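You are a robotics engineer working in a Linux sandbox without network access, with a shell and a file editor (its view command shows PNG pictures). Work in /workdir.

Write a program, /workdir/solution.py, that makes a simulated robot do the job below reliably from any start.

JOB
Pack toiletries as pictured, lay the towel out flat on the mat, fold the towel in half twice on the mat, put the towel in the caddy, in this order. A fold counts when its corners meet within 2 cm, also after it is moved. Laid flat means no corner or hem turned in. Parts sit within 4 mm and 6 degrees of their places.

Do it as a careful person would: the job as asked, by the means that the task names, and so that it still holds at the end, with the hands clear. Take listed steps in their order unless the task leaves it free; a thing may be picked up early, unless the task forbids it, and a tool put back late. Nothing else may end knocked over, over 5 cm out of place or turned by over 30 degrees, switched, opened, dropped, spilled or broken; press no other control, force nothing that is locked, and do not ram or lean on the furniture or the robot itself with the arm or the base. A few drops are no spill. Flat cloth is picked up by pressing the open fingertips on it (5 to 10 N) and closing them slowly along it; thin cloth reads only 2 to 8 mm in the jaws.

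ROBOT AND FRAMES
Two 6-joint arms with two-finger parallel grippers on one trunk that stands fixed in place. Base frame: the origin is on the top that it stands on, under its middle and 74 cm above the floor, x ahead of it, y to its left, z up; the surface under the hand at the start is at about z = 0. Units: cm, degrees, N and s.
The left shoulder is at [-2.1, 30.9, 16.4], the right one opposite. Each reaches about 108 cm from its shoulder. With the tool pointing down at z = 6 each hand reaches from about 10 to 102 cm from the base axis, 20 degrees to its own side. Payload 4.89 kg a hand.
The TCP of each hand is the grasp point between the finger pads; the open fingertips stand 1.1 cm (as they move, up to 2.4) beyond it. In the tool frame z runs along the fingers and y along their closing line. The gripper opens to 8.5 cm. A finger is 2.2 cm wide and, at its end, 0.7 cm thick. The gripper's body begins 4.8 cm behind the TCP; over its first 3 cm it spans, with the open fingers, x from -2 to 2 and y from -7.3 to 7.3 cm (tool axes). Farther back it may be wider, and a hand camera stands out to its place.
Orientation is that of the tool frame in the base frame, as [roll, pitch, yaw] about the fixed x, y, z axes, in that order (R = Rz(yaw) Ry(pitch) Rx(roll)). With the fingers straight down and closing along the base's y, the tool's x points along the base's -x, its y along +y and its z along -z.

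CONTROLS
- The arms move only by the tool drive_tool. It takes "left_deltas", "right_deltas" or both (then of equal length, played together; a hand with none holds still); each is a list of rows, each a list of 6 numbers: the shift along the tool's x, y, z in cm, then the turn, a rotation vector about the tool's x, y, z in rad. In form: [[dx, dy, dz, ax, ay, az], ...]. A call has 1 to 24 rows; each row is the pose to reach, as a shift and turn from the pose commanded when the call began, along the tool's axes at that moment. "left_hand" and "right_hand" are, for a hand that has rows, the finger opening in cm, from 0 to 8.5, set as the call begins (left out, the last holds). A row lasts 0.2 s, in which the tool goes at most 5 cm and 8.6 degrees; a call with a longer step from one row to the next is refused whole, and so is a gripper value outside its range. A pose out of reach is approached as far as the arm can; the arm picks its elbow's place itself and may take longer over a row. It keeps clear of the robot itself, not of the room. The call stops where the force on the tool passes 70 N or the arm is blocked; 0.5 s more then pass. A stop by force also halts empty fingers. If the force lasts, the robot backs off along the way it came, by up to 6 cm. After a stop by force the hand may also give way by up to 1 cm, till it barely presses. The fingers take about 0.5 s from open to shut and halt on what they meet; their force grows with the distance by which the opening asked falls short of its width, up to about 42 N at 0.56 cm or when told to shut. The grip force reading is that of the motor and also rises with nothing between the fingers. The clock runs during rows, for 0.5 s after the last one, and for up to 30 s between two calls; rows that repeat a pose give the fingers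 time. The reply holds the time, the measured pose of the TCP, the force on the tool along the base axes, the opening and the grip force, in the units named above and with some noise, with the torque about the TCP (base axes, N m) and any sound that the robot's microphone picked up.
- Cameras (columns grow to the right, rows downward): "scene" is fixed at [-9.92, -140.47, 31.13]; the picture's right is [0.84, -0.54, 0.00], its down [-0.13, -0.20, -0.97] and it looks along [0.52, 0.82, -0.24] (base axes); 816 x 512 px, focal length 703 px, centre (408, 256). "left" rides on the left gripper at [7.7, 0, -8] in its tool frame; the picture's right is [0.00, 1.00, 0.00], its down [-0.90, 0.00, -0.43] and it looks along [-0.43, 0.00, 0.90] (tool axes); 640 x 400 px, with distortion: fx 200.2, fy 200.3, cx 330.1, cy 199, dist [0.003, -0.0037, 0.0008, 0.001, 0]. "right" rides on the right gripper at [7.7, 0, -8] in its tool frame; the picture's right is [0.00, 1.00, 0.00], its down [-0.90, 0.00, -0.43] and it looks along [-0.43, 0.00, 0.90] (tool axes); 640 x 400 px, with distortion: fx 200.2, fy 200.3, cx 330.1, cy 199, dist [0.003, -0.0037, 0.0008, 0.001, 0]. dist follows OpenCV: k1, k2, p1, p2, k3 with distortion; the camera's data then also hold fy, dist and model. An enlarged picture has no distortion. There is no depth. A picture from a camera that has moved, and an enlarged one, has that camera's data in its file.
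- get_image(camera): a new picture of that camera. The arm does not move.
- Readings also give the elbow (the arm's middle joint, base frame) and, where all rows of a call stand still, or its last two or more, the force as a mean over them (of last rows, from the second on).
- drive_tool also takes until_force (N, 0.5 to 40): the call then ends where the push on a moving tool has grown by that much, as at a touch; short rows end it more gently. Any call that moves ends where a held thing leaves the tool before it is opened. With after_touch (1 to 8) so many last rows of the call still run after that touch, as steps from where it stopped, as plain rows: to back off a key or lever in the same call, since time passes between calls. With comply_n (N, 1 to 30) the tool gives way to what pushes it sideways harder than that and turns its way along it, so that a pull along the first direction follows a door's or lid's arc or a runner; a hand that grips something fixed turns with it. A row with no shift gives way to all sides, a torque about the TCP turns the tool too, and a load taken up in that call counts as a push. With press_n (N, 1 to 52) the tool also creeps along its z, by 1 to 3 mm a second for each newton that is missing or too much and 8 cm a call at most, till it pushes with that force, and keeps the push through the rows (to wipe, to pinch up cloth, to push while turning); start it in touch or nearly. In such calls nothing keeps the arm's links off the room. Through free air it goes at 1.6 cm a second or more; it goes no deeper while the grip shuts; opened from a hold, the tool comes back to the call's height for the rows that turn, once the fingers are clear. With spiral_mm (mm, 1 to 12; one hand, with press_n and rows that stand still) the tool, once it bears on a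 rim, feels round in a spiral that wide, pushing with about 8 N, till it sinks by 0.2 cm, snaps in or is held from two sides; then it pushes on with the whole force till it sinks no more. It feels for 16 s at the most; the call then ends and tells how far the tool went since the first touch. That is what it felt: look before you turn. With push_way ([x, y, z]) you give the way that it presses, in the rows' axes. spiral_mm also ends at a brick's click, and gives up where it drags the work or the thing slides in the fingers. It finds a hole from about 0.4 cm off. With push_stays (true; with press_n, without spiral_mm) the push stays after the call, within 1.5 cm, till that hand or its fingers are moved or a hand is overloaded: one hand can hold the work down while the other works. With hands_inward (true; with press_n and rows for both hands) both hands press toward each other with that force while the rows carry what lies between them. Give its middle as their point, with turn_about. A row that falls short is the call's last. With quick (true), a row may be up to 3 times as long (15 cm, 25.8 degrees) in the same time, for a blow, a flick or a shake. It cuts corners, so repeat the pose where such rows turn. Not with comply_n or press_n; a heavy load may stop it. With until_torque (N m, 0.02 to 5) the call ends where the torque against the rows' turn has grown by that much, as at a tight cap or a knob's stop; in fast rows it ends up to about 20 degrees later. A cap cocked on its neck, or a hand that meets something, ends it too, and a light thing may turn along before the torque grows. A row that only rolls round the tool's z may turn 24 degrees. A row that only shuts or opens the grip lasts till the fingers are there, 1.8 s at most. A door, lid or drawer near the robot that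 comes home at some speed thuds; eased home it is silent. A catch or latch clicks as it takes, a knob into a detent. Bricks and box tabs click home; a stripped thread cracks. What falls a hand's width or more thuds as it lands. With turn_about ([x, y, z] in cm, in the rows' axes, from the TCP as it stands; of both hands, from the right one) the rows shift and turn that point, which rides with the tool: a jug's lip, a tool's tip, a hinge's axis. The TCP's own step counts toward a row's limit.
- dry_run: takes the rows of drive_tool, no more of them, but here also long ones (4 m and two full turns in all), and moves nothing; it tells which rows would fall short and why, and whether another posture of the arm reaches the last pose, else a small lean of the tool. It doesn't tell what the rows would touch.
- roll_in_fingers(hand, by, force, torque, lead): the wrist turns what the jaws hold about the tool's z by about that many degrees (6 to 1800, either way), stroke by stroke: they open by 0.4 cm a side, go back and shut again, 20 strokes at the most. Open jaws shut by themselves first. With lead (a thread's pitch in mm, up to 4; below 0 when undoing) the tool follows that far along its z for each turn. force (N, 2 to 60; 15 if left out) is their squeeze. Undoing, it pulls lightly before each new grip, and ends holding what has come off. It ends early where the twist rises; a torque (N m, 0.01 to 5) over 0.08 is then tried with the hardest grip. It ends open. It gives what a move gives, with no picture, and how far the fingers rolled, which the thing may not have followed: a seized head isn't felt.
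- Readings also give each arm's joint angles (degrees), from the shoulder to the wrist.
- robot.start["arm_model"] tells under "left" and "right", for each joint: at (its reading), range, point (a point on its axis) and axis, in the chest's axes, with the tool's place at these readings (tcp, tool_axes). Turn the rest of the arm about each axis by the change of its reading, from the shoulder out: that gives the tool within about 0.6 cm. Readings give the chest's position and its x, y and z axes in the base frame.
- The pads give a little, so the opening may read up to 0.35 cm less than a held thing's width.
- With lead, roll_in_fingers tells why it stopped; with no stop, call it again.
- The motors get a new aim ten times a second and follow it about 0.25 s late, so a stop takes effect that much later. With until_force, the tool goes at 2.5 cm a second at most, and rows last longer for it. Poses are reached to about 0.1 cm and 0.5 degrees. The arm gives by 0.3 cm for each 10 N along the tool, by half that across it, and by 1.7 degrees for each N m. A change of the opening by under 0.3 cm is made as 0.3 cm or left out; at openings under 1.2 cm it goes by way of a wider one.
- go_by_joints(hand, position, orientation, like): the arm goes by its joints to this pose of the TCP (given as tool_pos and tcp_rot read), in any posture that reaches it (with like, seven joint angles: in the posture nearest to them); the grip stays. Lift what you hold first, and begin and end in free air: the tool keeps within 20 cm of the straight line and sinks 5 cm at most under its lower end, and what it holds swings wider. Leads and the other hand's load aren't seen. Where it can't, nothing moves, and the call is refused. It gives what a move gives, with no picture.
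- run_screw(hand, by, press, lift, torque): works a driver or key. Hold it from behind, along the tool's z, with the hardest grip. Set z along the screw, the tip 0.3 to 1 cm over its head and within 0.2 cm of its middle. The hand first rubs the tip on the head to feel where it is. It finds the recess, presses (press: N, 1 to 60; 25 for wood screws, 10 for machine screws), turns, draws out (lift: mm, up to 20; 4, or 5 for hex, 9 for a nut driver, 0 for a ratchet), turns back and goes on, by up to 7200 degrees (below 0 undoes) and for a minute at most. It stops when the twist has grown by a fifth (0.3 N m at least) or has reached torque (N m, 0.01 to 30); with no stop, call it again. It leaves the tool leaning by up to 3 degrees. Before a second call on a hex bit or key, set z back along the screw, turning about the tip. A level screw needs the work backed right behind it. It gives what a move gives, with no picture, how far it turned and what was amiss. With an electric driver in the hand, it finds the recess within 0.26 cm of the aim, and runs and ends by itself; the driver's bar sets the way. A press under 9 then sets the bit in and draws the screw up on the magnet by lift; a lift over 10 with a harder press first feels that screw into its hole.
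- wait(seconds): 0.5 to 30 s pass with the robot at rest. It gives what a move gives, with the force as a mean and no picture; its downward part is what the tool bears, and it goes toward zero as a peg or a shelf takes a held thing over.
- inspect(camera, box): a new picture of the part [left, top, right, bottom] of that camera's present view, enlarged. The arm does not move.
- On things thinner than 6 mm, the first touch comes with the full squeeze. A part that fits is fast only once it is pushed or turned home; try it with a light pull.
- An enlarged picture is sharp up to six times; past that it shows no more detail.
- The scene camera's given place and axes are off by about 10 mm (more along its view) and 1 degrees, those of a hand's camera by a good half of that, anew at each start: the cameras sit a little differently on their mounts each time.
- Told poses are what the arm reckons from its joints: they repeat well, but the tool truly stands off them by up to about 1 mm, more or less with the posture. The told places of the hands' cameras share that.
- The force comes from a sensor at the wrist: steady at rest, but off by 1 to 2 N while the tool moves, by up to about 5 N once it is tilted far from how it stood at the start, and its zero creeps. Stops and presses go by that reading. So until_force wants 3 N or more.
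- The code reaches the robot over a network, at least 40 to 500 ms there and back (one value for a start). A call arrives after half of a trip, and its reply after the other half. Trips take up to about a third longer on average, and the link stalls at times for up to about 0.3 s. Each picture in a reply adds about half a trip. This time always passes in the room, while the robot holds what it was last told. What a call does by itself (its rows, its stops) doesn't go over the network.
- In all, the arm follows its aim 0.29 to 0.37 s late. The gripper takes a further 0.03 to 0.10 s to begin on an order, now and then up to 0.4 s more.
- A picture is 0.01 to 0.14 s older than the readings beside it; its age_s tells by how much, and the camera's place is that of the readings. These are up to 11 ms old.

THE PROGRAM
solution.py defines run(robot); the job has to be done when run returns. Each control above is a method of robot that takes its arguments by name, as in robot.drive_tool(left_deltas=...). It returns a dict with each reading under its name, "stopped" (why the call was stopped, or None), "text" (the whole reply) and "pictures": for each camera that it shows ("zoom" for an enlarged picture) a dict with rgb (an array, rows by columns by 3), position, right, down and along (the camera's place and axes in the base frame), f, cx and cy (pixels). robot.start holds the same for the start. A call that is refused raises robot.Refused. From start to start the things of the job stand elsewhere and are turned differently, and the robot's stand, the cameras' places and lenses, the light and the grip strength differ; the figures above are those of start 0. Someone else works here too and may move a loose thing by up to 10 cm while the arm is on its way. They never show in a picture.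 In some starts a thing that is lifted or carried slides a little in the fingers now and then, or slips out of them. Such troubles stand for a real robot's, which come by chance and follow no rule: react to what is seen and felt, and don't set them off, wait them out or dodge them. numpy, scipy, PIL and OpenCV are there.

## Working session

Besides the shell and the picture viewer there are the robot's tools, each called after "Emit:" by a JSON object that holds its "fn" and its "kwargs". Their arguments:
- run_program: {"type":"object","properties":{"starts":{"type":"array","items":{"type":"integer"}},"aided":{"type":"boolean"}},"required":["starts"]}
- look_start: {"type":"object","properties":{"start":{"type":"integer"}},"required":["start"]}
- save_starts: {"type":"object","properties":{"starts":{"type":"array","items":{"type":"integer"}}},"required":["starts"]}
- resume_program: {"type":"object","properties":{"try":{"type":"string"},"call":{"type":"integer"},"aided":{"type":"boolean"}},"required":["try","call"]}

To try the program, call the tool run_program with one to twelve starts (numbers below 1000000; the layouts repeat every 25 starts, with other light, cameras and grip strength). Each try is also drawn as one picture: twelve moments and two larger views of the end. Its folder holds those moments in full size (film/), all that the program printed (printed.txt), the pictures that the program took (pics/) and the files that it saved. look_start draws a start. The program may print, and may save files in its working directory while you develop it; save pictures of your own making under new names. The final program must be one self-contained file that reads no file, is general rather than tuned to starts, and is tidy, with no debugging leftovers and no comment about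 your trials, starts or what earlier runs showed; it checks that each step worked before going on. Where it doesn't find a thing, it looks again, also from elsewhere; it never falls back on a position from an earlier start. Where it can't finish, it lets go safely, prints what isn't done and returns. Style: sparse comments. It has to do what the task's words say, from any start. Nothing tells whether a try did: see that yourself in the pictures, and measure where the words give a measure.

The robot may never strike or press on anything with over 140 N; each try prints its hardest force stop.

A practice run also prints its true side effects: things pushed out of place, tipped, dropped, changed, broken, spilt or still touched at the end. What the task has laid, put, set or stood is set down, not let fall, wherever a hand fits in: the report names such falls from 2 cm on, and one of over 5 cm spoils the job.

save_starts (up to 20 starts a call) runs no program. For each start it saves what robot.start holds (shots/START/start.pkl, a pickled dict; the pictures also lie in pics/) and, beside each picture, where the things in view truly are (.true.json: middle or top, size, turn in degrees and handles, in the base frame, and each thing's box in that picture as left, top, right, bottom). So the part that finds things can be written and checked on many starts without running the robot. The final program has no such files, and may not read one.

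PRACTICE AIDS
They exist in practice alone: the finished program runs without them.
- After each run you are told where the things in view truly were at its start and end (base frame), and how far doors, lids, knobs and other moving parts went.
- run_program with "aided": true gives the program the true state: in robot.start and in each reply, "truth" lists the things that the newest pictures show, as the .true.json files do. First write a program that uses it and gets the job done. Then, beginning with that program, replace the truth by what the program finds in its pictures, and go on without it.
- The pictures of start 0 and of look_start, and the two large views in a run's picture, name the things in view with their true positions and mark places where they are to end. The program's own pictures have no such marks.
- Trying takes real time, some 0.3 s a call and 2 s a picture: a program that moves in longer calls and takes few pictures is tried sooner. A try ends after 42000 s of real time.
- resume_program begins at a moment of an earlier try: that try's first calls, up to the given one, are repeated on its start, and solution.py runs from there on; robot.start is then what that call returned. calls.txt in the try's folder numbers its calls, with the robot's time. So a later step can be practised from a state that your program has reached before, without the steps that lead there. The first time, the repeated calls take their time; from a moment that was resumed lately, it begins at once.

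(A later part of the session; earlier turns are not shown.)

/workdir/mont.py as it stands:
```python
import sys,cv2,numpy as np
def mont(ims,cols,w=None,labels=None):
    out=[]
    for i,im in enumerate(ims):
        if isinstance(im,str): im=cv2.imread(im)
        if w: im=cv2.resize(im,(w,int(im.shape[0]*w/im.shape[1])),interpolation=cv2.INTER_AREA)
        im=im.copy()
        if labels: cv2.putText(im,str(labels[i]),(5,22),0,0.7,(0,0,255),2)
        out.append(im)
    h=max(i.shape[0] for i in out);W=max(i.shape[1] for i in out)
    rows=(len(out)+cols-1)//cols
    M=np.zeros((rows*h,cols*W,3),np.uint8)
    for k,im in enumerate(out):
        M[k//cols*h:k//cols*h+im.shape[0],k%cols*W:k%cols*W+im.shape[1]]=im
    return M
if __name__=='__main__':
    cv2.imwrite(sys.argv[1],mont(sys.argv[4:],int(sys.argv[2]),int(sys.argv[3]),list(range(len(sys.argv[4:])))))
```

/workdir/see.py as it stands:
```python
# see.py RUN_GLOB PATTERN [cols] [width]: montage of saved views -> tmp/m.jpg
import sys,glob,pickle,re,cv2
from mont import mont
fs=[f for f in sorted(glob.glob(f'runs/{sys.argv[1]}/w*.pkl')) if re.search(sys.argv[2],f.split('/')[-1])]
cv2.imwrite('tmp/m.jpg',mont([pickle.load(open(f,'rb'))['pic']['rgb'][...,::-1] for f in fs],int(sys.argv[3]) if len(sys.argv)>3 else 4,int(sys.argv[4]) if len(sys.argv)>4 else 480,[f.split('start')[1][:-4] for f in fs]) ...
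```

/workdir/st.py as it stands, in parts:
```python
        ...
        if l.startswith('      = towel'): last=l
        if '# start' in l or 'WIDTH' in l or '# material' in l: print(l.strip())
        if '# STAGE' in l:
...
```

Emit:
{"fn": "run_program", "kwargs": {"starts": [0,3,8,19,6,12,2,22,14,16,24,4], "aided": true}}

```text
start 0: the program ran to its end; ended at 96 s after 44 calls; force stops 0; side effects: none; picture: runs/029_start0/film.png
truly, at the start (base frame, cm): caddy middle [29.3, -91.4, 1.6], turned -90.0 degrees; soap dish middle [29.2, -68.5, 1.3], turned -92.0 degrees; pink soap middle [37.7, -68.8, 1.6], turned -87.0 degrees; travel shampoo middle [43.5, -77.0, 5.1], turned -2.0 degrees; soap dish lid middle [46.0, -69.0, 1.5], turned -92.0 degrees; shampoo cap middle [32.5, -76.7, 1.3], turned 88.0 degrees; towel middle [33.1, -20.4, 0.4], its own corners [[21.3, 3.8, 0.3], [17.3, -40.1, 0.5], [44.6, -43.6, 0.4], [48.3, -0.3, 0.3]], 100% lying open; mat top [38.5, -33.0, 0.2], turned -90.0 degrees; caddy top [24.6, -91.4, 0.4], turned -90.0 degrees; mosquito trap middle [47.0, 4.5, 6.8], turned -90.0 degrees; emergency lantern middle [47.3, 16.4, 7.5], turned -90.0 degrees; white toiletry tray middle [37.6, -71.3, 0.6], turned -92.0 degrees; green lead middle [32.0, 13.8, 0.2]; wifi router middle [48.1, 27.8, 7.3], turned -90.0 degrees; yellow lead middle [22.5, 10.3, 0.2]
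truly, at the end (base frame, cm): caddy middle [29.3, -91.4, 1.6], turned -90.0 degrees; soap dish middle [29.2, -68.5, 1.3], turned -92.0 degrees; pink soap middle [37.7, -68.8, 1.6], turned -87.0 degrees; travel shampoo middle [43.5, -77.0, 5.1], turned -2.0 degrees; soap dish lid middle [46.0, -69.0, 1.5], turned -92.0 degrees; shampoo cap middle [32.5, -76.7, 1.3], turned 88.0 degrees; towel middle [34.9, -42.5, 1.6], its own corners [[29.6, -53.6, 1.2], [27.6, -52.4, 0.5], [33.5, -53.1, 1.6], [35.6, -53.7, 1.8]], 27% lying open; mat top [38.5, -33.0, 0.2], turned -90.0 degrees; caddy top [24.6, -91.4, 0.4], turned -90.0 degrees; white toiletry tray middle [37.6, -71.3, 0.6], turned -92.0 degrees; charging chart middle [63.9, 39.0, 18.7], turned -90.0 degrees; battery pack middle [47.1, 61.2, 6.9], turned -90.0 degrees; wifi router middle [48.1, 27.8, 7.3], turned -90.0 degrees; green small plug middle [34.2, 28.5, 0.5], turned 0.0 degrees; green wide plug middle [29.8, 28.6, 0.5], turned 0.0 degrees; yellow small plug middle [24.7, 24.2, 0.6], turned 0.0 degrees

start 3: the program ran to its end; ended at 81 s after 45 calls; force stops 0; side effects: none; picture: runs/029_start3/film.png
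truly, at the start (base frame, cm): caddy middle [36.1, -41.2, 1.6], turned -90.0 degrees; soap dish middle [32.0, -18.7, 1.3], turned -90.0 degrees; pink soap middle [40.5, -18.7, 1.6], turned -85.0 degrees; travel shampoo middle [46.5, -26.8, 5.1], turned 0.0 degrees; soap dish lid middle [48.8, -18.7, 1.5], turned -90.0 degrees; shampoo cap middle [35.5, -26.8, 1.3], turned 90.0 degrees; towel middle [37.9, 29.8, 0.4], its own corners [[21.7, 51.1, 1.0], [26.3, 7.3, 0.4], [53.8, 9.3, 0.4], [48.1, 50.4, 0.3]], 100% lying open; mat top [38.5, 17.0, 0.2], turned -90.0 degrees; caddy top [31.4, -41.2, 0.4], turned -90.0 degrees; caddy leaflet middle [64.6, -32.0, 13.3], turned -90.0 degrees; white toiletry tray middle [40.5, -21.2, 0.6], turned -90.0 degrees
truly, at the end (base frame, cm): caddy middle [36.1, -41.2, 1.6], turned -90.0 degrees; soap dish middle [32.0, -18.7, 1.3], turned -90.0 degrees; pink soap middle [40.5, -18.7, 1.6], turned -85.0 degrees; travel shampoo middle [46.5, -26.8, 5.1], turned 0.0 degrees; soap dish lid middle [48.8, -18.7, 1.5], turned -90.0 degrees; shampoo cap middle [35.5, -26.8, 1.3], turned 90.0 degrees; towel middle [33.5, 8.1, 1.7], its own corners [[28.4, -0.8, 2.1], [27.0, -2.7, 0.4], [26.2, -2.6, 1.5], [31.2, -3.4, 5.2]], 27% lying open; mat top [38.5, 17.0, 0.2], turned -90.0 degrees; caddy top [31.4, -41.2, 0.4], turned -90.0 degrees; white toiletry tray middle [40.5, -21.2, 0.6], turned -90.0 degrees; caddy leaflet middle [64.6, -32.0, 13.3], turned -90.0 degrees

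start 8: the program ran to its end; ended at 90 s after 44 calls; force stops 0; side effects: none; picture: runs/029_start8/film.png
truly, at the start (base frame, cm): caddy middle [31.1, -61.9, 1.6], turned -94.0 degrees; soap dish middle [31.5, -38.5, 1.3], turned -90.0 degrees; pink soap middle [40.0, -38.5, 1.6], turned -85.0 degrees; travel shampoo middle [46.0, -46.6, 5.1], turned 0.0 degrees; soap dish lid middle [48.3, -38.5, 1.5], turned -90.0 degrees; shampoo cap middle [35.0, -46.6, 1.3], turned 90.0 degrees; towel middle [37.8, 10.8, 0.5], its own corners [[23.0, 33.2, 1.0], [25.0, -10.7, 0.4], [52.3, -10.6, 0.4], [48.9, 29.9, 1.5]], 99% lying open; mat top [38.5, -3.0, 0.2], turned -90.0 degrees; caddy top [26.4, -61.5, 0.4], turned -94.0 degrees; mosquito trap middle [47.0, 34.5, 6.8], turned -90.0 degrees
truly, at the end (base frame, cm): caddy middle [31.1, -61.9, 1.6], turned -94.0 degrees; soap dish middle [31.5, -38.5, 1.3], turned -90.0 degrees; pink soap middle [40.0, -38.5, 1.6], turned -85.0 degrees; travel shampoo middle [46.0, -46.6, 5.1], turned 0.0 degrees; soap dish lid middle [48.3, -38.5, 1.5], turned -90.0 degrees; shampoo cap middle [35.0, -46.6, 1.3], turned 90.0 degrees; towel middle [33.2, -10.7, 1.6], its own corners [[17.1, -4.3, 0.4], [28.0, -23.8, 0.5], [34.2, -24.2, 3.0], [33.8, -14.3, 5.3]], 39% lying open; mat top [38.5, -3.0, 0.2], turned -90.0 degrees; caddy top [26.4, -61.5, 0.4], turned -94.0 degrees; white toiletry tray middle [40.0, -41.0, 0.6], turned -90.0 degrees; emergency lantern middle [47.3, 46.4, 7.5], turned -90.0 degrees; mosquito trap middle [47.0, 34.5, 6.8], turned -90.0 degrees; green lead middle [32.0, 43.8, 0.2]; yellow lead middle [22.5, 40.3, 0.2]; charging chart middle [63.8, 69.0, 18.7], turned -90.0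 degrees; caddy leaflet middle [64.6, -52.0, 13.3], turned -90.0 degrees

start 19: the program ran to its end; ended at 91 s after 44 calls; force stops 0; side effects: none; picture: runs/029_start19/film.png
truly, at the start (base frame, cm): caddy middle [36.5, -37.1, 1.6], turned -92.0 degrees; soap dish middle [22.2, -14.2, 1.3], turned -87.0 degrees; pink soap middle [30.7, -13.8, 1.6], turned -82.0 degrees; travel shampoo middle [37.1, -21.6, 5.1], turned 3.0 degrees; soap dish lid middle [39.0, -13.4, 1.5], turned -87.0 degrees; shampoo cap middle [26.1, -22.1, 1.3], turned 93.0 degrees; towel middle [37.0, 34.7, 0.5], its own corners [[17.9, 53.5, 0.3], [27.9, 11.3, 0.4], [54.9, 16.2, 0.4], [44.6, 54.8, 2.0]], 100% lying open; mat top [38.5, 22.0, 0.2], turned -90.0 degrees; caddy top [31.8, -36.9, 0.4], turned -92.0 degrees; caddy leaflet middle [64.6, -27.0, 13.3], turned -90.0 degrees; white toiletry tray middle [30.8, -16.3, 0.6], turned -87.0 degrees; mosquito trap middle [47.0, 59.5, 6.8], turned -90.0 degrees
truly, at the end (base frame, cm): caddy middle [36.5, -37.1, 1.6], turned -92.0 degrees; soap dish middle [22.2, -14.2, 1.3], turned -87.0 degrees; pink soap middle [30.7, -13.8, 1.6], turned -82.0 degrees; travel shampoo middle [37.1, -21.6, 5.1], turned 3.0 degrees; soap dish lid middle [39.0, -13.4, 1.5], turned -87.0 degrees; shampoo cap middle [26.1, -22.1, 1.3], turned 93.0 degrees; towel middle [34.9, 13.8, 1.6], its own corners [[29.3, 3.3, 1.1], [27.7, 3.5, 0.5], [33.2, 3.0, 1.8], [35.3, 2.8, 1.7]], 26% lying open; mat top [38.5, 22.0, 0.2], turned -90.0 degrees; caddy top [31.8, -36.9, 0.4], turned -92.0 degrees; white toiletry tray middle [30.8, -16.3, 0.6], turned -87.0 degrees; caddy leaflet middle [64.6, -27.0, 13.3], turned -90.0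 degrees

start 6: the program ran to its end; ended at 81 s after 44 calls; force stops 0; side effects: none; picture: runs/029_start6/film.png
truly, at the start (base frame, cm): caddy middle [34.5, -92.2, 1.6], turned -89.0 degrees; soap dish middle [30.7, -69.4, 1.3], turned -89.0 degrees; pink soap middle [39.2, -69.3, 1.6], turned -84.0 degrees; travel shampoo middle [45.3, -77.4, 5.1], turned 1.0 degrees; soap dish lid middle [47.5, -69.3, 1.5], turned -89.0 degrees; shampoo cap middle [34.3, -77.5, 1.3], turned 91.0 degrees; towel middle [34.6, -21.3, 0.4], its own corners [[21.6, 2.2, 1.0], [19.6, -41.8, 0.4], [47.1, -44.2, 0.4], [49.1, -0.2, 0.3]], 100% lying open; mat top [38.5, -33.0, 0.2], turned -90.0 degrees; caddy top [29.8, -92.3, 0.4], turned -89.0 degrees; mosquito trap middle [47.0, 4.5, 6.8], turned -90.0 degrees; emergency lantern middle [47.3, 16.4, 7.5], turned -90.0 degrees; green lead middle [32.0, 13.8, 0.2]; yellow lead middle [22.5, 10.3, 0.2]; wifi router middle [48.1, 27.8, 7.3], turned -90.0 degrees; white toiletry tray middle [39.2, -71.8, 0.6], turned -89.0 degrees; green small plug middle [34.2, 28.5, 0.5], turned 0.0 degrees
truly, at the end (base frame, cm): caddy middle [34.5, -92.2, 1.6], turned -89.0 degrees; soap dish middle [30.7, -69.4, 1.3], turned -89.0 degrees; pink soap middle [39.2, -69.3, 1.6], turned -84.0 degrees; travel shampoo middle [45.3, -77.4, 5.1], turned 1.0 degrees; soap dish lid middle [47.5, -69.3, 1.5], turned -89.0 degrees; shampoo cap middle [34.3, -77.5, 1.3], turned 91.0 degrees; towel middle [32.8, -40.3, 1.9], its own corners [[35.0, -29.7, 3.1], [25.8, -52.8, 0.5], [33.7, -53.3, 1.7], [32.8, -50.9, 5.2]], 27% lying open; mat top [38.5, -33.0, 0.2], turned -90.0 degrees; caddy top [29.8, -92.3, 0.4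], turned -89.0 degrees; white toiletry tray middle [39.2, -71.8, 0.6], turned -89.0 degrees; charging chart middle [63.9, 39.0, 18.7], turned -90.0 degrees; wifi router middle [48.1, 27.8, 7.3], turned -90.0 degrees; green small plug middle [34.2, 28.5, 0.5], turned 0.0 degrees; green wide plug middle [29.8, 28.7, 0.5], turned 0.0 degrees; yellow small plug middle [24.7, 24.2, 0.6], turned 0.0 degrees; emergency lantern middle [47.3, 16.4, 7.5], turned -90.0 degrees

start 12: the program ran to its end; ended at 96 s after 44 calls; force stops 0; side effects: none; picture: runs/029_start12/film.png
truly, at the start (base frame, cm): caddy middle [36.4, -41.8, 1.6], turned -88.0 degrees; soap dish middle [30.2, -18.6, 1.3], turned -90.0 degrees; pink soap middle [38.7, -18.6, 1.6], turned -85.0 degrees; travel shampoo middle [44.7, -26.7, 5.1], turned 0.0 degrees; soap dish lid middle [47.0, -18.6, 1.5], turned -90.0 degrees; shampoo cap middle [33.7, -26.7, 1.3], turned 90.0 degrees; towel middle [33.6, 30.9, 0.4], its own corners [[20.7, 54.5, 0.3], [18.6, 10.4, 0.4], [46.0, 8.0, 0.4], [47.7, 51.7, 0.2]], 100% lying open; mat top [38.5, 17.0, 0.2], turned -90.0 degrees; caddy top [31.7, -42.0, 0.4], turned -88.0 degrees; caddy leaflet middle [64.6, -32.0, 13.3], turned -90.0 degrees; white toiletry tray middle [38.7, -21.1, 0.6], turned -90.0 degrees
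truly, at the end (base frame, cm): caddy middle [36.4, -41.8, 1.6], turned -88.0 degrees; soap dish middle [30.2, -18.6, 1.3], turned -90.0 degrees; pink soap middle [38.7, -18.6, 1.6], turned -85.0 degrees; travel shampoo middle [44.7, -26.7, 5.1], turned 0.0 degrees; soap dish lid middle [47.0, -18.6, 1.5], turned -90.0 degrees; shampoo cap middle [33.7, -26.7, 1.3], turned 90.0 degrees; towel middle [31.3, 11.5, 1.9], its own corners [[20.2, 21.1, 0.4], [25.4, -2.1, 0.5], [34.6, -0.5, 1.6], [29.4, 10.1, 5.1]], 31% lying open; mat top [38.5, 17.0, 0.2], turned -90.0 degrees; caddy top [31.7, -42.0, 0.4], turned -88.0 degrees; white toiletry tray middle [38.7, -21.1, 0.6], turned -90.0 degrees; caddy leaflet middle [64.6, -32.0, 13.3], turned -90.0 degrees

start 2: the program ran to its end; ended at 87 s after 44 calls; force stops 0; side effects: none; picture: runs/029_start2/film.png
truly, at the start (base frame, cm): caddy middle [32.4, -62.6, 1.6], turned -88.0 degrees; soap dish middle [29.8, -39.4, 1.3], turned -90.0 degrees; pink soap middle [38.3, -39.4, 1.6], turned -85.0 degrees; travel shampoo middle [44.3, -47.5, 5.1], turned 0.0 degrees; soap dish lid middle [46.6, -39.4, 1.5], turned -90.0 degrees; shampoo cap middle [33.3, -47.5, 1.3], turned 90.0 degrees; towel middle [38.0, 10.5, 0.4], its own corners [[29.3, 35.7, 0.7], [20.0, -7.4, 0.4], [46.8, -14.0, 0.4], [54.9, 29.1, 1.0]], 100% lying open; mat top [38.5, -3.0, 0.2], turned -90.0 degrees; caddy top [27.7, -62.7, 0.4], turned -88.0 degrees
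truly, at the end (base frame, cm): caddy middle [32.4, -62.6, 1.6], turned -88.0 degrees; soap dish middle [29.8, -39.4, 1.3], turned -90.0 degrees; pink soap middle [38.3, -39.4, 1.6], turned -85.0 degrees; travel shampoo middle [44.3, -47.5, 5.1], turned 0.0 degrees; soap dish lid middle [46.6, -39.4, 1.5], turned -90.0 degrees; shampoo cap middle [33.3, -47.5, 1.3], turned 90.0 degrees; towel middle [31.7, -10.7, 2.2], its own corners [[22.1, 1.1, 0.4], [26.3, -23.8, 0.5], [34.2, -21.0, 1.5], [31.9, -9.1, 4.5]], 27% lying open; mat top [38.5, -3.0, 0.2], turned -90.0 degrees; white toiletry tray middle [38.3, -41.9, 0.6], turned -90.0 degrees; emergency lantern middle [47.3, 46.4, 7.5], turned -90.0 degrees; mosquito trap middle [46.3, 34.9, 6.8], turned -85.0 degrees; green lead middle [32.0, 43.8, 0.2]; yellow lead middle [22.5, 40.3, 0.2]; charging chart middle [63.8, 69.0, 18.7], turned -90.0 degrees

start 22: the program ran to its end; ended at 79 s after 44 calls; force stops 0; side effects: none; picture: runs/029_start22/film.png
truly, at the start (base frame, cm): caddy middle [33.6, -51.5, 1.6], turned -89.0 degrees; soap dish middle [27.7, -28.7, 1.3], turned -88.0 degrees; pink soap middle [36.2, -28.4, 1.6], turned -83.0 degrees; travel shampoo middle [42.4, -36.4, 5.1], turned 2.0 degrees; soap dish lid middle [44.5, -28.2, 1.5], turned -88.0 degrees; shampoo cap middle [31.4, -36.7, 1.3], turned 92.0 degrees; towel middle [37.8, 19.6, 0.4], its own corners [[24.6, 42.9, 0.8], [23.2, -1.1, 0.4], [50.7, -3.1, 0.4], [50.7, 39.8, 1.3]], 100% lying open; mat top [38.5, 7.0, 0.2], turned -90.0 degrees; caddy top [28.9, -51.6, 0.4], turned -89.0 degrees; caddy leaflet middle [64.6, -42.0, 13.3], turned -90.0 degrees; white toiletry tray middle [36.3, -30.9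, 0.6], turned -88.0 degrees; mosquito trap middle [46.9, 44.6, 6.8], turned -91.0 degrees
truly, at the end (base frame, cm): caddy middle [33.6, -51.5, 1.6], turned -89.0 degrees; soap dish middle [27.7, -28.7, 1.3], turned -88.0 degrees; pink soap middle [36.2, -28.4, 1.6], turned -83.0 degrees; travel shampoo middle [42.4, -36.4, 5.1], turned 2.0 degrees; soap dish lid middle [44.5, -28.2, 1.5], turned -88.0 degrees; shampoo cap middle [31.4, -36.7, 1.3], turned 92.0 degrees; towel middle [32.8, -3.1, 2.0], its own corners [[35.6, 5.5, 4.1], [26.2, -15.2, 0.5], [34.5, -15.2, 1.6], [34.0, -15.0, 2.5]], 26% lying open; mat top [38.5, 7.0, 0.2], turned -90.0 degrees; caddy top [28.9, -51.6, 0.4], turned -89.0 degrees; white toiletry tray middle [36.3, -30.9, 0.6], turned -88.0 degrees; caddy leaflet middle [64.6, -42.0, 13.3], turned -90.0 degrees

start 14: the program ran to its end; ended at 98 s after 44 calls; force stops 0; side effects: none; picture: runs/029_start14/film.png
truly, at the start (base frame, cm): caddy middle [33.2, -91.1, 1.6], turned -89.0 degrees; soap dish middle [31.5, -68.5, 1.3], turned -90.0 degrees; pink soap middle [40.0, -68.5, 1.6], turned -85.0 degrees; travel shampoo middle [46.0, -76.6, 5.1], turned 0.0 degrees; soap dish lid middle [48.3, -68.5, 1.5], turned -90.0 degrees; shampoo cap middle [35.0, -76.6, 1.3], turned 90.0 degrees; towel middle [33.8, -19.8, 0.4], its own corners [[23.7, 5.0, 0.8], [16.6, -38.5, 0.3], [43.6, -44.0, 0.4], [50.4, -0.5, 0.3]], 100% lying open; mat top [38.5, -33.0, 0.2], turned -90.0 degrees; caddy top [28.5, -91.2, 0.4], turned -89.0 degrees; mosquito trap middle [47.0, 4.5, 6.8], turned -90.0 degrees; emergency lantern middle [47.3, 16.4, 7.5], turned -90.0 degrees; green lead middle [32.0, 13.8,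 0.2]; white toiletry tray middle [40.0, -71.0, 0.6], turned -90.0 degrees; yellow lead middle [22.5, 10.3, 0.2]; wifi router middle [48.1, 27.8, 7.3], turned -90.0 degrees
truly, at the end (base frame, cm): caddy middle [33.2, -91.1, 1.6], turned -89.0 degrees; soap dish middle [31.5, -68.5, 1.3], turned -90.0 degrees; pink soap middle [40.0, -68.5, 1.6], turned -85.0 degrees; travel shampoo middle [46.0, -76.6, 5.1], turned 0.0 degrees; soap dish lid middle [48.3, -68.5, 1.5], turned -90.0 degrees; shampoo cap middle [35.0, -76.6, 1.3], turned 90.0 degrees; towel middle [31.5, -39.3, 1.5], its own corners [[15.8, -32.4, 0.3], [24.6, -51.9, 0.4], [31.5, -52.3, 2.7], [30.7, -47.8, 6.2]], 38% lying open; mat top [38.5, -33.0, 0.2], turned -90.0 degrees; caddy top [28.5, -91.2, 0.4], turned -89.0 degrees; white toiletry tray middle [40.0, -71.0, 0.6], turned -90.0 degrees; charging chart middle [63.9, 39.0, 18.7], turned -90.0 degrees; battery pack middle [47.1, 61.2, 6.9], turned -90.0 degrees; wifi router middle [48.1, 27.8, 7.3], turned -90.0 degrees; green small plug middle [34.2, 28.5, 0.5], turned 0.0 degrees; green wide plug middle [29.8, 28.7, 0.5], turned 0.0 degrees; yellow small plug middle [24.7, 24.2, 0.6], turned 0.0 degrees

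start 16: the program ran to its end; ended at 82 s after 44 calls; force stops 0; side effects: none; picture: runs/029_start16/film.png
truly, at the start (base frame, cm): caddy middle [36.0, -41.6, 1.6], turned -90.0 degrees; soap dish middle [31.5, -18.5, 1.3], turned -90.0 degrees; pink soap middle [40.0, -18.5, 1.6], turned -85.0 degrees; travel shampoo middle [46.0, -26.6, 5.1], turned 0.0 degrees; soap dish lid middle [48.3, -18.5, 1.5], turned -90.0 degrees; shampoo cap middle [35.0, -26.6, 1.3], turned 90.0 degrees; towel middle [38.5, 29.1, 0.4], its own corners [[26.7, 53.2, 0.3], [22.6, 9.3, 0.4], [50.0, 5.8, 0.4], [53.2, 49.7, 0.9]], 100% lying open; mat top [38.5, 17.0, 0.2], turned -90.0 degrees; caddy top [31.3, -41.6, 0.4], turned -90.0 degrees; caddy leaflet middle [64.6, -32.0, 13.3], turned -90.0 degrees; white toiletry tray middle [40.0, -21.0, 0.6], turned -90.0 degrees; mosquito trap middle [47.0, 54.5, 6.8], turned -90.0 degrees
truly, at the end (base frame, cm): caddy middle [36.0, -41.6, 1.6], turned -90.0 degrees; soap dish middle [31.5, -18.5, 1.3], turned -90.0 degrees; pink soap middle [40.0, -18.5, 1.6], turned -85.0 degrees; travel shampoo middle [46.0, -26.6, 5.1], turned 0.0 degrees; soap dish lid middle [48.3, -18.5, 1.5], turned -90.0 degrees; shampoo cap middle [35.0, -26.6, 1.3], turned 90.0 degrees; towel middle [34.5, 8.7, 1.6], its own corners [[28.5, -1.0, 1.3], [27.5, -1.8, 0.5], [33.6, -2.5, 2.1], [34.9, -2.1, 2.2]], 27% lying open; mat top [38.5, 17.0, 0.2], turned -90.0 degrees; caddy top [31.3, -41.6, 0.4], turned -90.0 degrees; white toiletry tray middle [40.0, -21.0, 0.6], turned -90.0 degrees; caddy leaflet middle [64.6, -32.0, 13.3], turned -90.0 degrees

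start 24: the program ran to its end; ended at 98 s after 44 calls; force stops 0; side effects: none; picture: runs/029_start24/film.png
truly, at the start (base frame, cm): caddy middle [34.4, -61.9, 1.6], turned -93.0 degrees; soap dish middle [29.7, -38.5, 1.3], turned -90.0 degrees; pink soap middle [38.2, -38.5, 1.6], turned -85.0 degrees; travel shampoo middle [44.3, -46.5, 5.1], turned 0.0 degrees; soap dish lid middle [46.5, -38.4, 1.5], turned -90.0 degrees; shampoo cap middle [33.3, -46.6, 1.3], turned 90.0 degrees; towel middle [37.8, 11.1, 0.5], its own corners [[23.9, 33.9, 0.9], [24.3, -10.3, 0.4], [51.9, -10.5, 0.4], [49.6, 30.0, 0.4]], 100% lying open; mat top [38.5, -3.0, 0.2], turned -90.0 degrees; caddy top [29.7, -61.7, 0.4], turned -93.0 degrees; white toiletry tray middle [38.2, -41.0, 0.6], turned -90.0 degrees
truly, at the end (base frame, cm): caddy middle [34.4, -61.9, 1.6], turned -93.0 degrees; soap dish middle [29.7, -38.5, 1.3], turned -90.0 degrees; pink soap middle [38.2, -38.5, 1.6], turned -85.0 degrees; travel shampoo middle [44.3, -46.5, 5.1], turned 0.0 degrees; soap dish lid middle [46.5, -38.4, 1.5], turned -90.0 degrees; shampoo cap middle [33.3, -46.6, 1.3], turned 90.0 degrees; towel middle [34.8, -10.8, 1.5], its own corners [[28.8, -20.4, 1.5], [27.6, -21.6, 0.5], [32.9, -22.1, 2.0], [35.3, -21.6, 1.7]], 28% lying open; mat top [38.5, -3.0, 0.2], turned -90.0 degrees; caddy top [29.7, -61.7, 0.4], turned -93.0 degrees; white toiletry tray middle [38.2, -41.0, 0.6], turned -90.0 degrees; emergency lantern middle [47.3, 46.4, 7.5], turned -90.0 degrees; mosquito trap middle [46.8, 34.4, 6.8], turned -89.0 degrees; wifi router middle [48.1, 57.8, 7.3], turned -90.0 degrees; green lead middle [32.0, 43.8, 0.2]; green small plug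 middle [34.2, 58.5, 0.5], turned 0.0 degrees; green wide plug middle [29.8, 58.7, 0.5], turned 0.0 degrees

start 4: the program ran to its end; ended at 97 s after 46 calls; force stops 0; side effects: none; picture: runs/029_start4/film.png
truly, at the start (base frame, cm): caddy middle [35.3, -51.2, 1.6], turned -92.0 degrees; soap dish middle [31.5, -28.5, 1.3], turned -90.0 degrees; pink soap middle [40.0, -28.5, 1.6], turned -85.0 degrees; travel shampoo middle [46.0, -36.6, 5.1], turned 0.0 degrees; soap dish lid middle [48.3, -28.5, 1.5], turned -90.0 degrees; shampoo cap middle [35.0, -36.6, 1.3], turned 90.0 degrees; towel middle [33.2, 20.2, 0.4], its own corners [[20.4, 43.8, 0.5], [18.2, -0.3, 0.4], [45.7, -2.5, 0.4], [47.0, 40.6, 0.1]], 100% lying open; mat top [38.5, 7.0, 0.2], turned -90.0 degrees; caddy top [30.6, -51.0, 0.4], turned -92.0 degrees; caddy leaflet middle [64.6, -42.0, 13.3], turned -90.0 degrees; white toiletry tray middle [40.0, -31.0, 0.6], turned -90.0 degrees
truly, at the end (base frame, cm): caddy middle [35.3, -51.2, 1.6], turned -92.0 degrees; soap dish middle [31.5, -28.5, 1.3], turned -90.0 degrees; pink soap middle [40.0, -28.5, 1.6], turned -85.0 degrees; travel shampoo middle [46.0, -36.6, 5.1], turned 0.0 degrees; soap dish lid middle [48.3, -28.5, 1.5], turned -90.0 degrees; shampoo cap middle [35.0, -36.6, 1.3], turned 90.0 degrees; towel middle [34.1, 6.8, 0.8], its own corners [[28.1, 29.9, 0.5], [27.8, -14.2, 0.5], [28.4, -15.4, 1.3], [27.9, 27.9, 1.1]], 53% lying open; mat top [38.5, 7.0, 0.2], turned -90.0 degrees; caddy top [30.6, -51.0, 0.4], turned -92.0 degrees; white toiletry tray middle [40.0, -31.0, 0.6], turned -90.0 degrees; caddy leaflet middle [64.6, -42.0, 13.3], turned -90.0 degrees
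```

```bash
cd /workdir && python3 st.py 029 | grep -v -E "flat|^==" | tr '\n' ' ' | sed 's/# start/\n/g; s/  */ /g; s/# WIDTH//g; s/pinch//g; s/# material/m/g'; python3 see.py '029_start[06]' 'w0(1[789]|2[0-9])' 4 480
```

```text
 0 ('A', 2.75, 4.8, 2.5, 1.7) ('A', 3.0, 5, 5.5, 2.6) 15  l o=0.41 15  r o=0.41 m 5.47 5.02 corner [ 1.75 2.37 -2.8 ] [ 0.03 -2.3 -2.59]  dragged [[0.0, 0.0], [0.0, 0.0]] 27 once c3-c0 [ 7.7 -1.1 1.1] c2-c1 [ 5. -0.3 3.1] 3.6 0.53 34  r o=1.07 m 5.85 corner [-3.78 3.87 -3.09] [ 2.12 0.97 -2.69]  dragged [[0.0, 0.0], [-1.0, 0.1]] 43 twice c0 [ 2. -1.2 0.6] c2 [ 5.9 -0.7 1.1] c3 [ 8.1 -1.3 1.2] max 8.2 3.9 0.27 
 2 ('B', 1.2, 4.8, 2.9, 5.0) ('B', 1.2, 5, 5.5, 7) 15  l o=0.59 15  r o=0.41 m 1.84 1.75 corner [ 1.46 1.45 -2.8 ] [ 1.14 -1.33 -2.85]  dragged [[-0.1, 0.0], [0.0, 0.0]] 27 once c3-c0 [ 8.5 -4.2 1. ] c2-c1 [7.9 2.7 1. ] 4.4 0.44 34  r o=1.04 m 5.54 corner [-7.54 4.85 -3.5 ] [ 1.06 1.15 -3.2 ]  dragged [[0.1, 0.0], [0.0, 0.1]] 43 twice c0 [-4.2 24.9 -0.1] c2 [7.9 2.8 1. ] c3 [ 5.6 14.7 4. ] max 25.3 8.5 0.27 
 3 ('A', 2.75, 4.8, 2.5, 1.7) ('B', 1.2, 5, 5.5, 7) 15  l o=0.45 15  r o=0.45 m 5.54 4.08 corner [ 1.85 2.65 -2.82] [ 0.28 -2.48 -2.36]  dragged [[-0.1, 0.0], [0.0, 0.1]] 27 once c3-c0 [ 0.4 -0.6 0.6] c2-c1 [-0.8 0.1 1.1] 2.0 0.52 35  l o=0.6 m 2.30 corner [-3.17 2.39 -3.09] [-2.97 1.59 -2.39]  dragged [[0.0, 0.0], [0.0, 0.0]] 44 twice c0 [1.4 1.9 1.7] c2 [-0.8 0.1 1.1] c3 [ 4.2 -0.7 4.8] max 5.1 6.0 0.27 
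 4 ('A', 2.75, 4.8, 1.2, 1.7) ('B', 1.2, 5, 5.5, 7) 15  l o=0.4 15  r o=0.68 m 5.18 5.07 corner [ 1.39 1.11 -2.83] [ 0.27 -1.33 -2.62]  dragged [[0.0, 0.0], [-0.1, 0.0]] 27 once c3-c0 [-0.2 -2. 0.6] c2-c1 [ 0.6 -1.2 0.8] 2.1 0.53 35  l o=0.0 m 2.90 corner [-5.78 2.99 -8.81] [-5.98 0.99 -8.21]  dragged [[0.0, 0.0], [0.0, 0.0]] 45 twice c0 [ 0.3 44.1 0. ] c2 [ 0.6 -1.2 0.8] c3 [ 0.1 42.1 0.6] max 45.3 2.1 0.53 
 6 ('B', 1.2, 4.8, 2.9, 5.0) ('A', 3.0, 5, 5.5, 2.6) 15  l o=0.72 15  r o=0.67 m 2.27 1.65 corner [ 1.17 1.27 -2.8 ] [ 1.35 -1.38 -2.88]  dragged [[0.0, 0.0], [-0.1, 0.0]] 27 once c3-c0 [ 8. -1.9 1.2] c2-c1 [ 7.8 -0.6 1.2] 2.6 0.48 34  r o=0.91 m 6.44 corner [-4.76 4.24 -3.5 ] [ 2.24 1.94 -2.3 ]  dragged [[0.0, 0.0], [0.0, 0.0]] 43 twice c0 [ 9.2 23.1 2.6] c2 [ 7.9 -0.5 1.2] c3 [7. 1.9 4.7] max 24.9 6.7 0.27 
 8 ('A', 2.75, 4.8, 2.5, 1.7) ('B', 1.2, 5, 5.5, 7) 15  l o=0.4 15  r o=0.59 m 5.42 5.06 corner [ 1.62 2.37 -2.91] [ 1.46 -2.45 -3.04]  dragged [[0.0, 0.0], [0.0, 0.0]] 27 once c3-c0 [ 7.2 -1.2 1.3] c2-c1 [ 7. -0.4 1.9] 2.6 0.52 34  r o=0.55 m 2.20 corner [-5.67 2.2 -3.08] [0.13 0.1 0.02]  dragged [[0.0, 0.0], [-0.9, 0.0]] 43 twice c0 [-10.9 19.5 -0.1] c2 [ 6.2 -0.4 2.5] c3 [5.8 9.5 4.8] max 26.2 5.3 0.39 
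 12 ('B', 1.2, 4.8, 2.9, 5.0) ('B', 1.2, 5, 5.5, 7) 15  l o=0.48 15  r o=0.61 m 2.37 1.86 corner [ 1.17 1.3 -2.79] [ 1.26 -1.31 -2.89]  dragged [[-0.1, 0.0], [0.0, 0.0]] 27 once c3-c0 [ 8.3 -3.7 1. ] c2-c1 [9.1 2.1 1.1] 4.2 0.47 34  l o=0.83 m 6.65 corner [-4.76 5.8 -3.93] [ 1.24 1.4 -3.23]  dragged [[0.0, 0.0], [0.0, 0.0]] 43 twice c0 [-5.2 23.2 -0.1] c2 [9.2 1.6 1.1] c3 [ 4. 12.2 4.6] max 26.0 5.8 0.31 
 14 ('A', 2.75, 4.8, 1.2, 1.7) ('B', 1.2, 5, 5.5, 7) 15  l o=0.36 15  r o=0.4 m 5.47 5.12 corner [ 1.51 1.16 -2.74] [ 1.23 -1.23 -2.96]  dragged [[-0.3, 0.0], [-0.1, 0.0]] 27 once c3-c0 [ 8.1 -1.6 1. ] c2-c1 [ 6.8 -1.1 2.1] 2.6 0.52 34  r o=0.68 m 2.18 corner [-6.33 2.44 -3.44] [ 1.37 0.64 -3.04]  dragged [[0.0, 0.0], [-0.8, 0.1]] 43 twice c0 [-8.8 19.5 -0.1] c2 [ 6.9 -0.5 2.3] c3 [6. 4. 5.7] max 25.4 6.1 0.38 
 16 ('A', 2.75, 4.8, 1.2, 1.7) ('A', 3.0, 5, 5.5, 2.6) 15  l o=0.44 15  r o=0.71 m 5.19 4.80 corner [ 1.49 1.48 -2.79] [ 0.5 -1.36 -2.76]  dragged [[0.0, 0.0], [-0.1, 0.0]] 27 once c3-c0 [ 7.2 -1.4 1.2] c2-c1 [ 6.2 -0.6 3. ] 3.5 0.51 34  l o=1.36 m 6.08 corner [-2.9 4.2 -3.48] [ 2. 0.7 -2.58]  dragged [[0.1, 0.3], [-1.0, 0.5]] 43 twice c0 [1. 0.8 0.8] c2 [ 6.1 -0.7 1.6] c3 [ 7.4 -0.3 1.7] max 7.4 3.9 0.27 
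 19 ('A', 2.75, 4.8, 2.5, 1.7) ('A', 3.0, 5, 5.5, 2.6) 15  l o=0.44 15  r o=0.64 m 5.53 5.05 corner [ 1.81 2.41 -2.88] [ 1.56 -2.5 -2.95]  dragged [[-0.1, 0.0], [0.0, 0.0]] 27 once c3-c0 [ 7.8 -0.9 1.4] c2-c1 [ 6.7 -0.3 2. ] 2.6 0.52 34  l o=1.2 m 5.69 corner [-3.89 3.81 -2.69] [ 2.11 1.11 -2.59]  dragged [[0.0, 0.0], [-2.1, 0.1]] 43 twice c0 [ 1.6 -0.2 0.6] c2 [ 5.5 -0.5 1.3] c3 [ 7.6 -0.7 1.2] max 7.6 4.0 0.26 
 22 ('B', 1.2, 4.8, 2.9, 5.0) ('A', 3.0, 5, 5.5, 2.6) 15  l o=0.76 15  r o=0.6 m 2.19 1.79 corner [ 1.42 1.07 -2.75] [ 1.28 -1.26 -2.77]  dragged [[0.0, 0.0], [-0.1, 0.0]] 27 once c3-c0 [ 8.7 -1.9 1.4] c2-c1 [ 8. -0.7 1.1] 2.8 0.47 34  l o=0.8 m 6.28 corner [-4.6 5.46 -3.44] [ 2.3 1.66 -2.64]  dragged [[0.0, 0.0], [-0.1, 0.1]] 43 twice c0 [ 9.4 20.7 3.6] c2 [8.3 0. 1.1] c3 [7.8 0.2 2. ] max 22.7 6.7 0.26 
 24 ('A', 2.75, 4.8, 1.2, 1.7) ('A', 3.0, 5, 5.5, 2.6) 15  l o=0.43 15  r o=0.41 m 5.40 5.04 corner [ 1.5 1.49 -2.86] [ 1.44 -1.36 -2.8 ]  dragged [[-0.1, 0.0], [0.0, 0.0]] 27 once c3-c0 [ 7.6 -1.4 1.2] c2-c1 [ 5.1 -0.5 2.1] 2.7 0.53 34  r o=1.19 m 6.18 corner [-5.33 2.2 -3.08] [ 1.47 1.4 -2.88]  dragged [[0.0, 0.0], [-0.1, 0.0]] 43 twice c0 [1.2 1.2 1. ] c2 [ 5.3 -0.5 1.5] c3 [7.7 0. 1.2] max 7.7 3.7 0.28 14
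```

View /workdir/tmp/m.jpg

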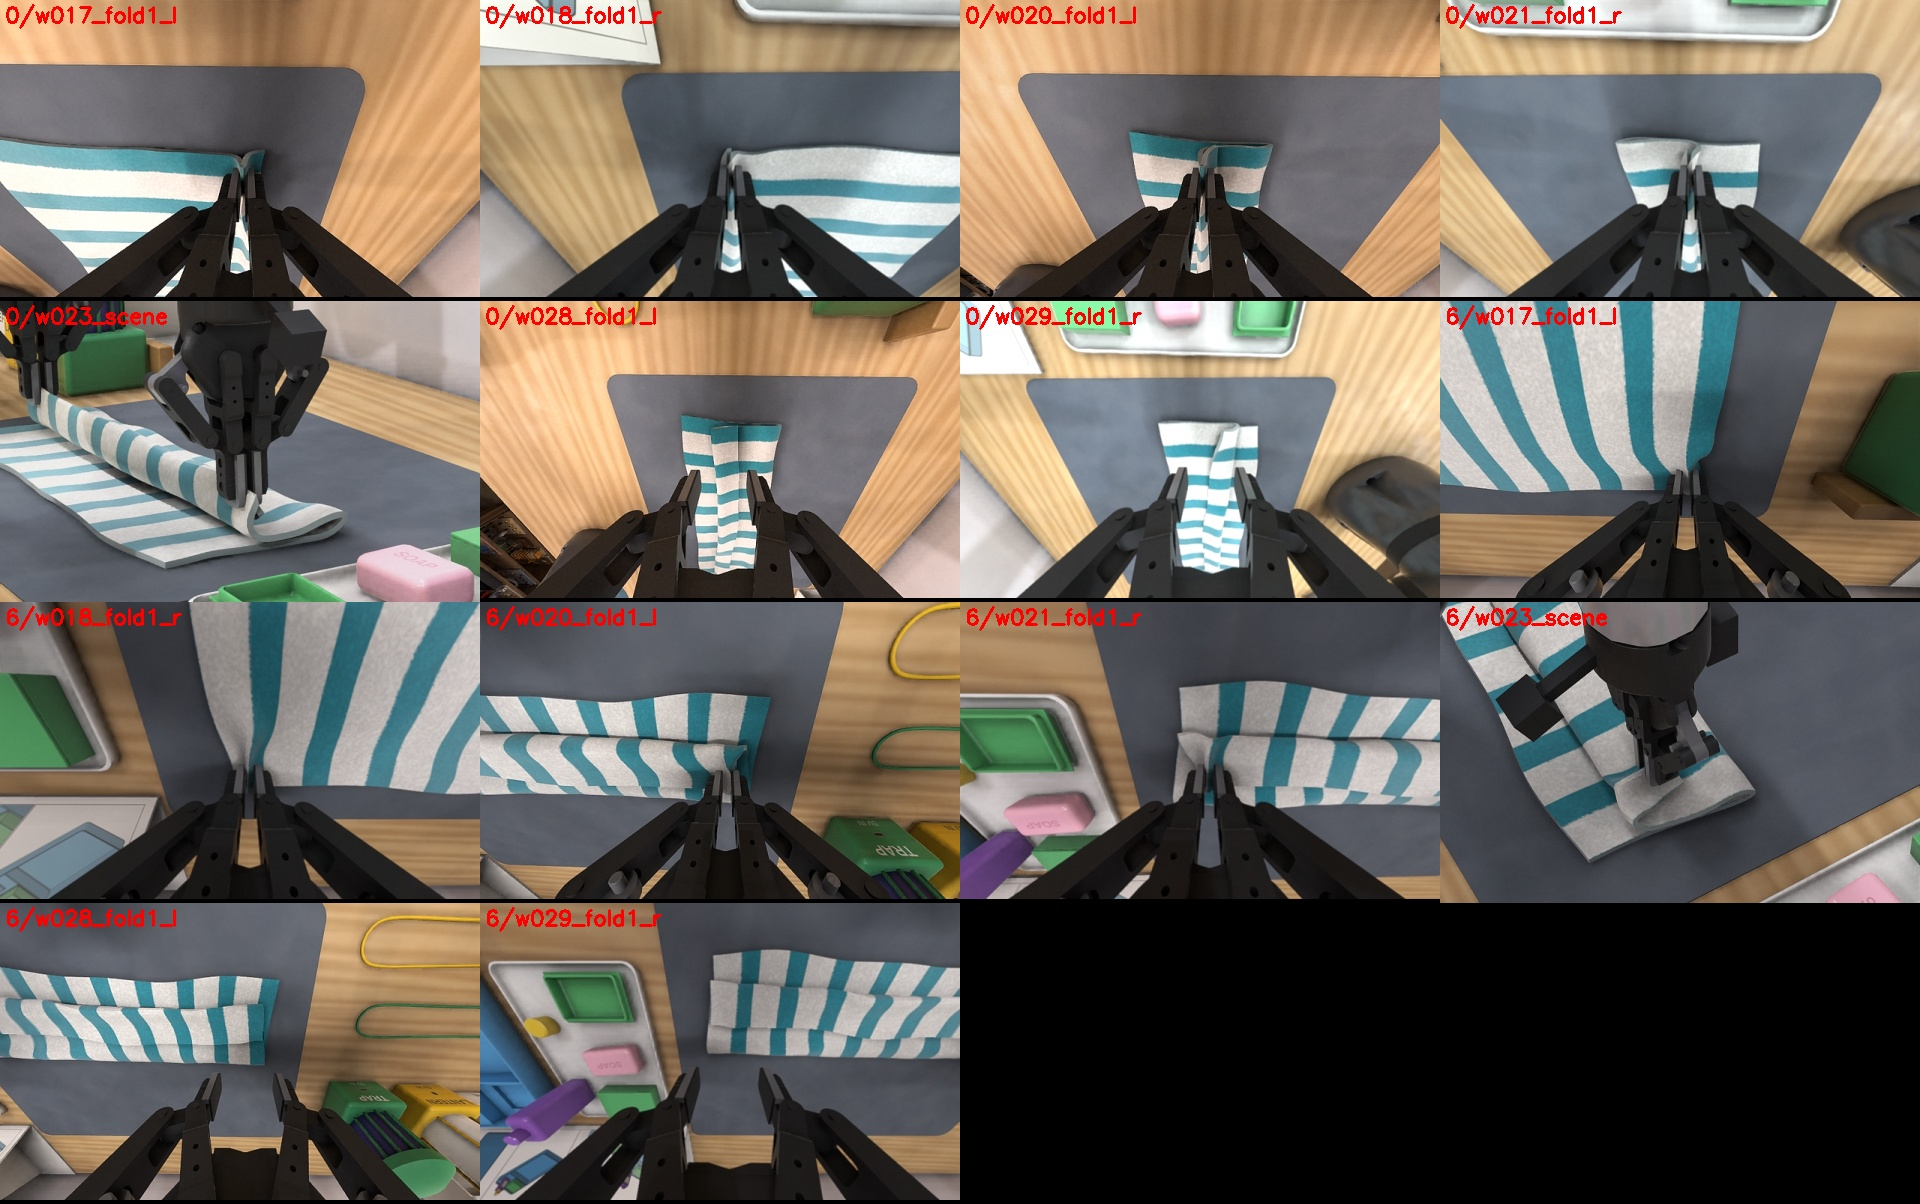

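```bash
cd /workdir; python3 see.py '029_start[12][49]' 'w0(3[0-9]|4[0-9])' 4 480
```

```text
12
```

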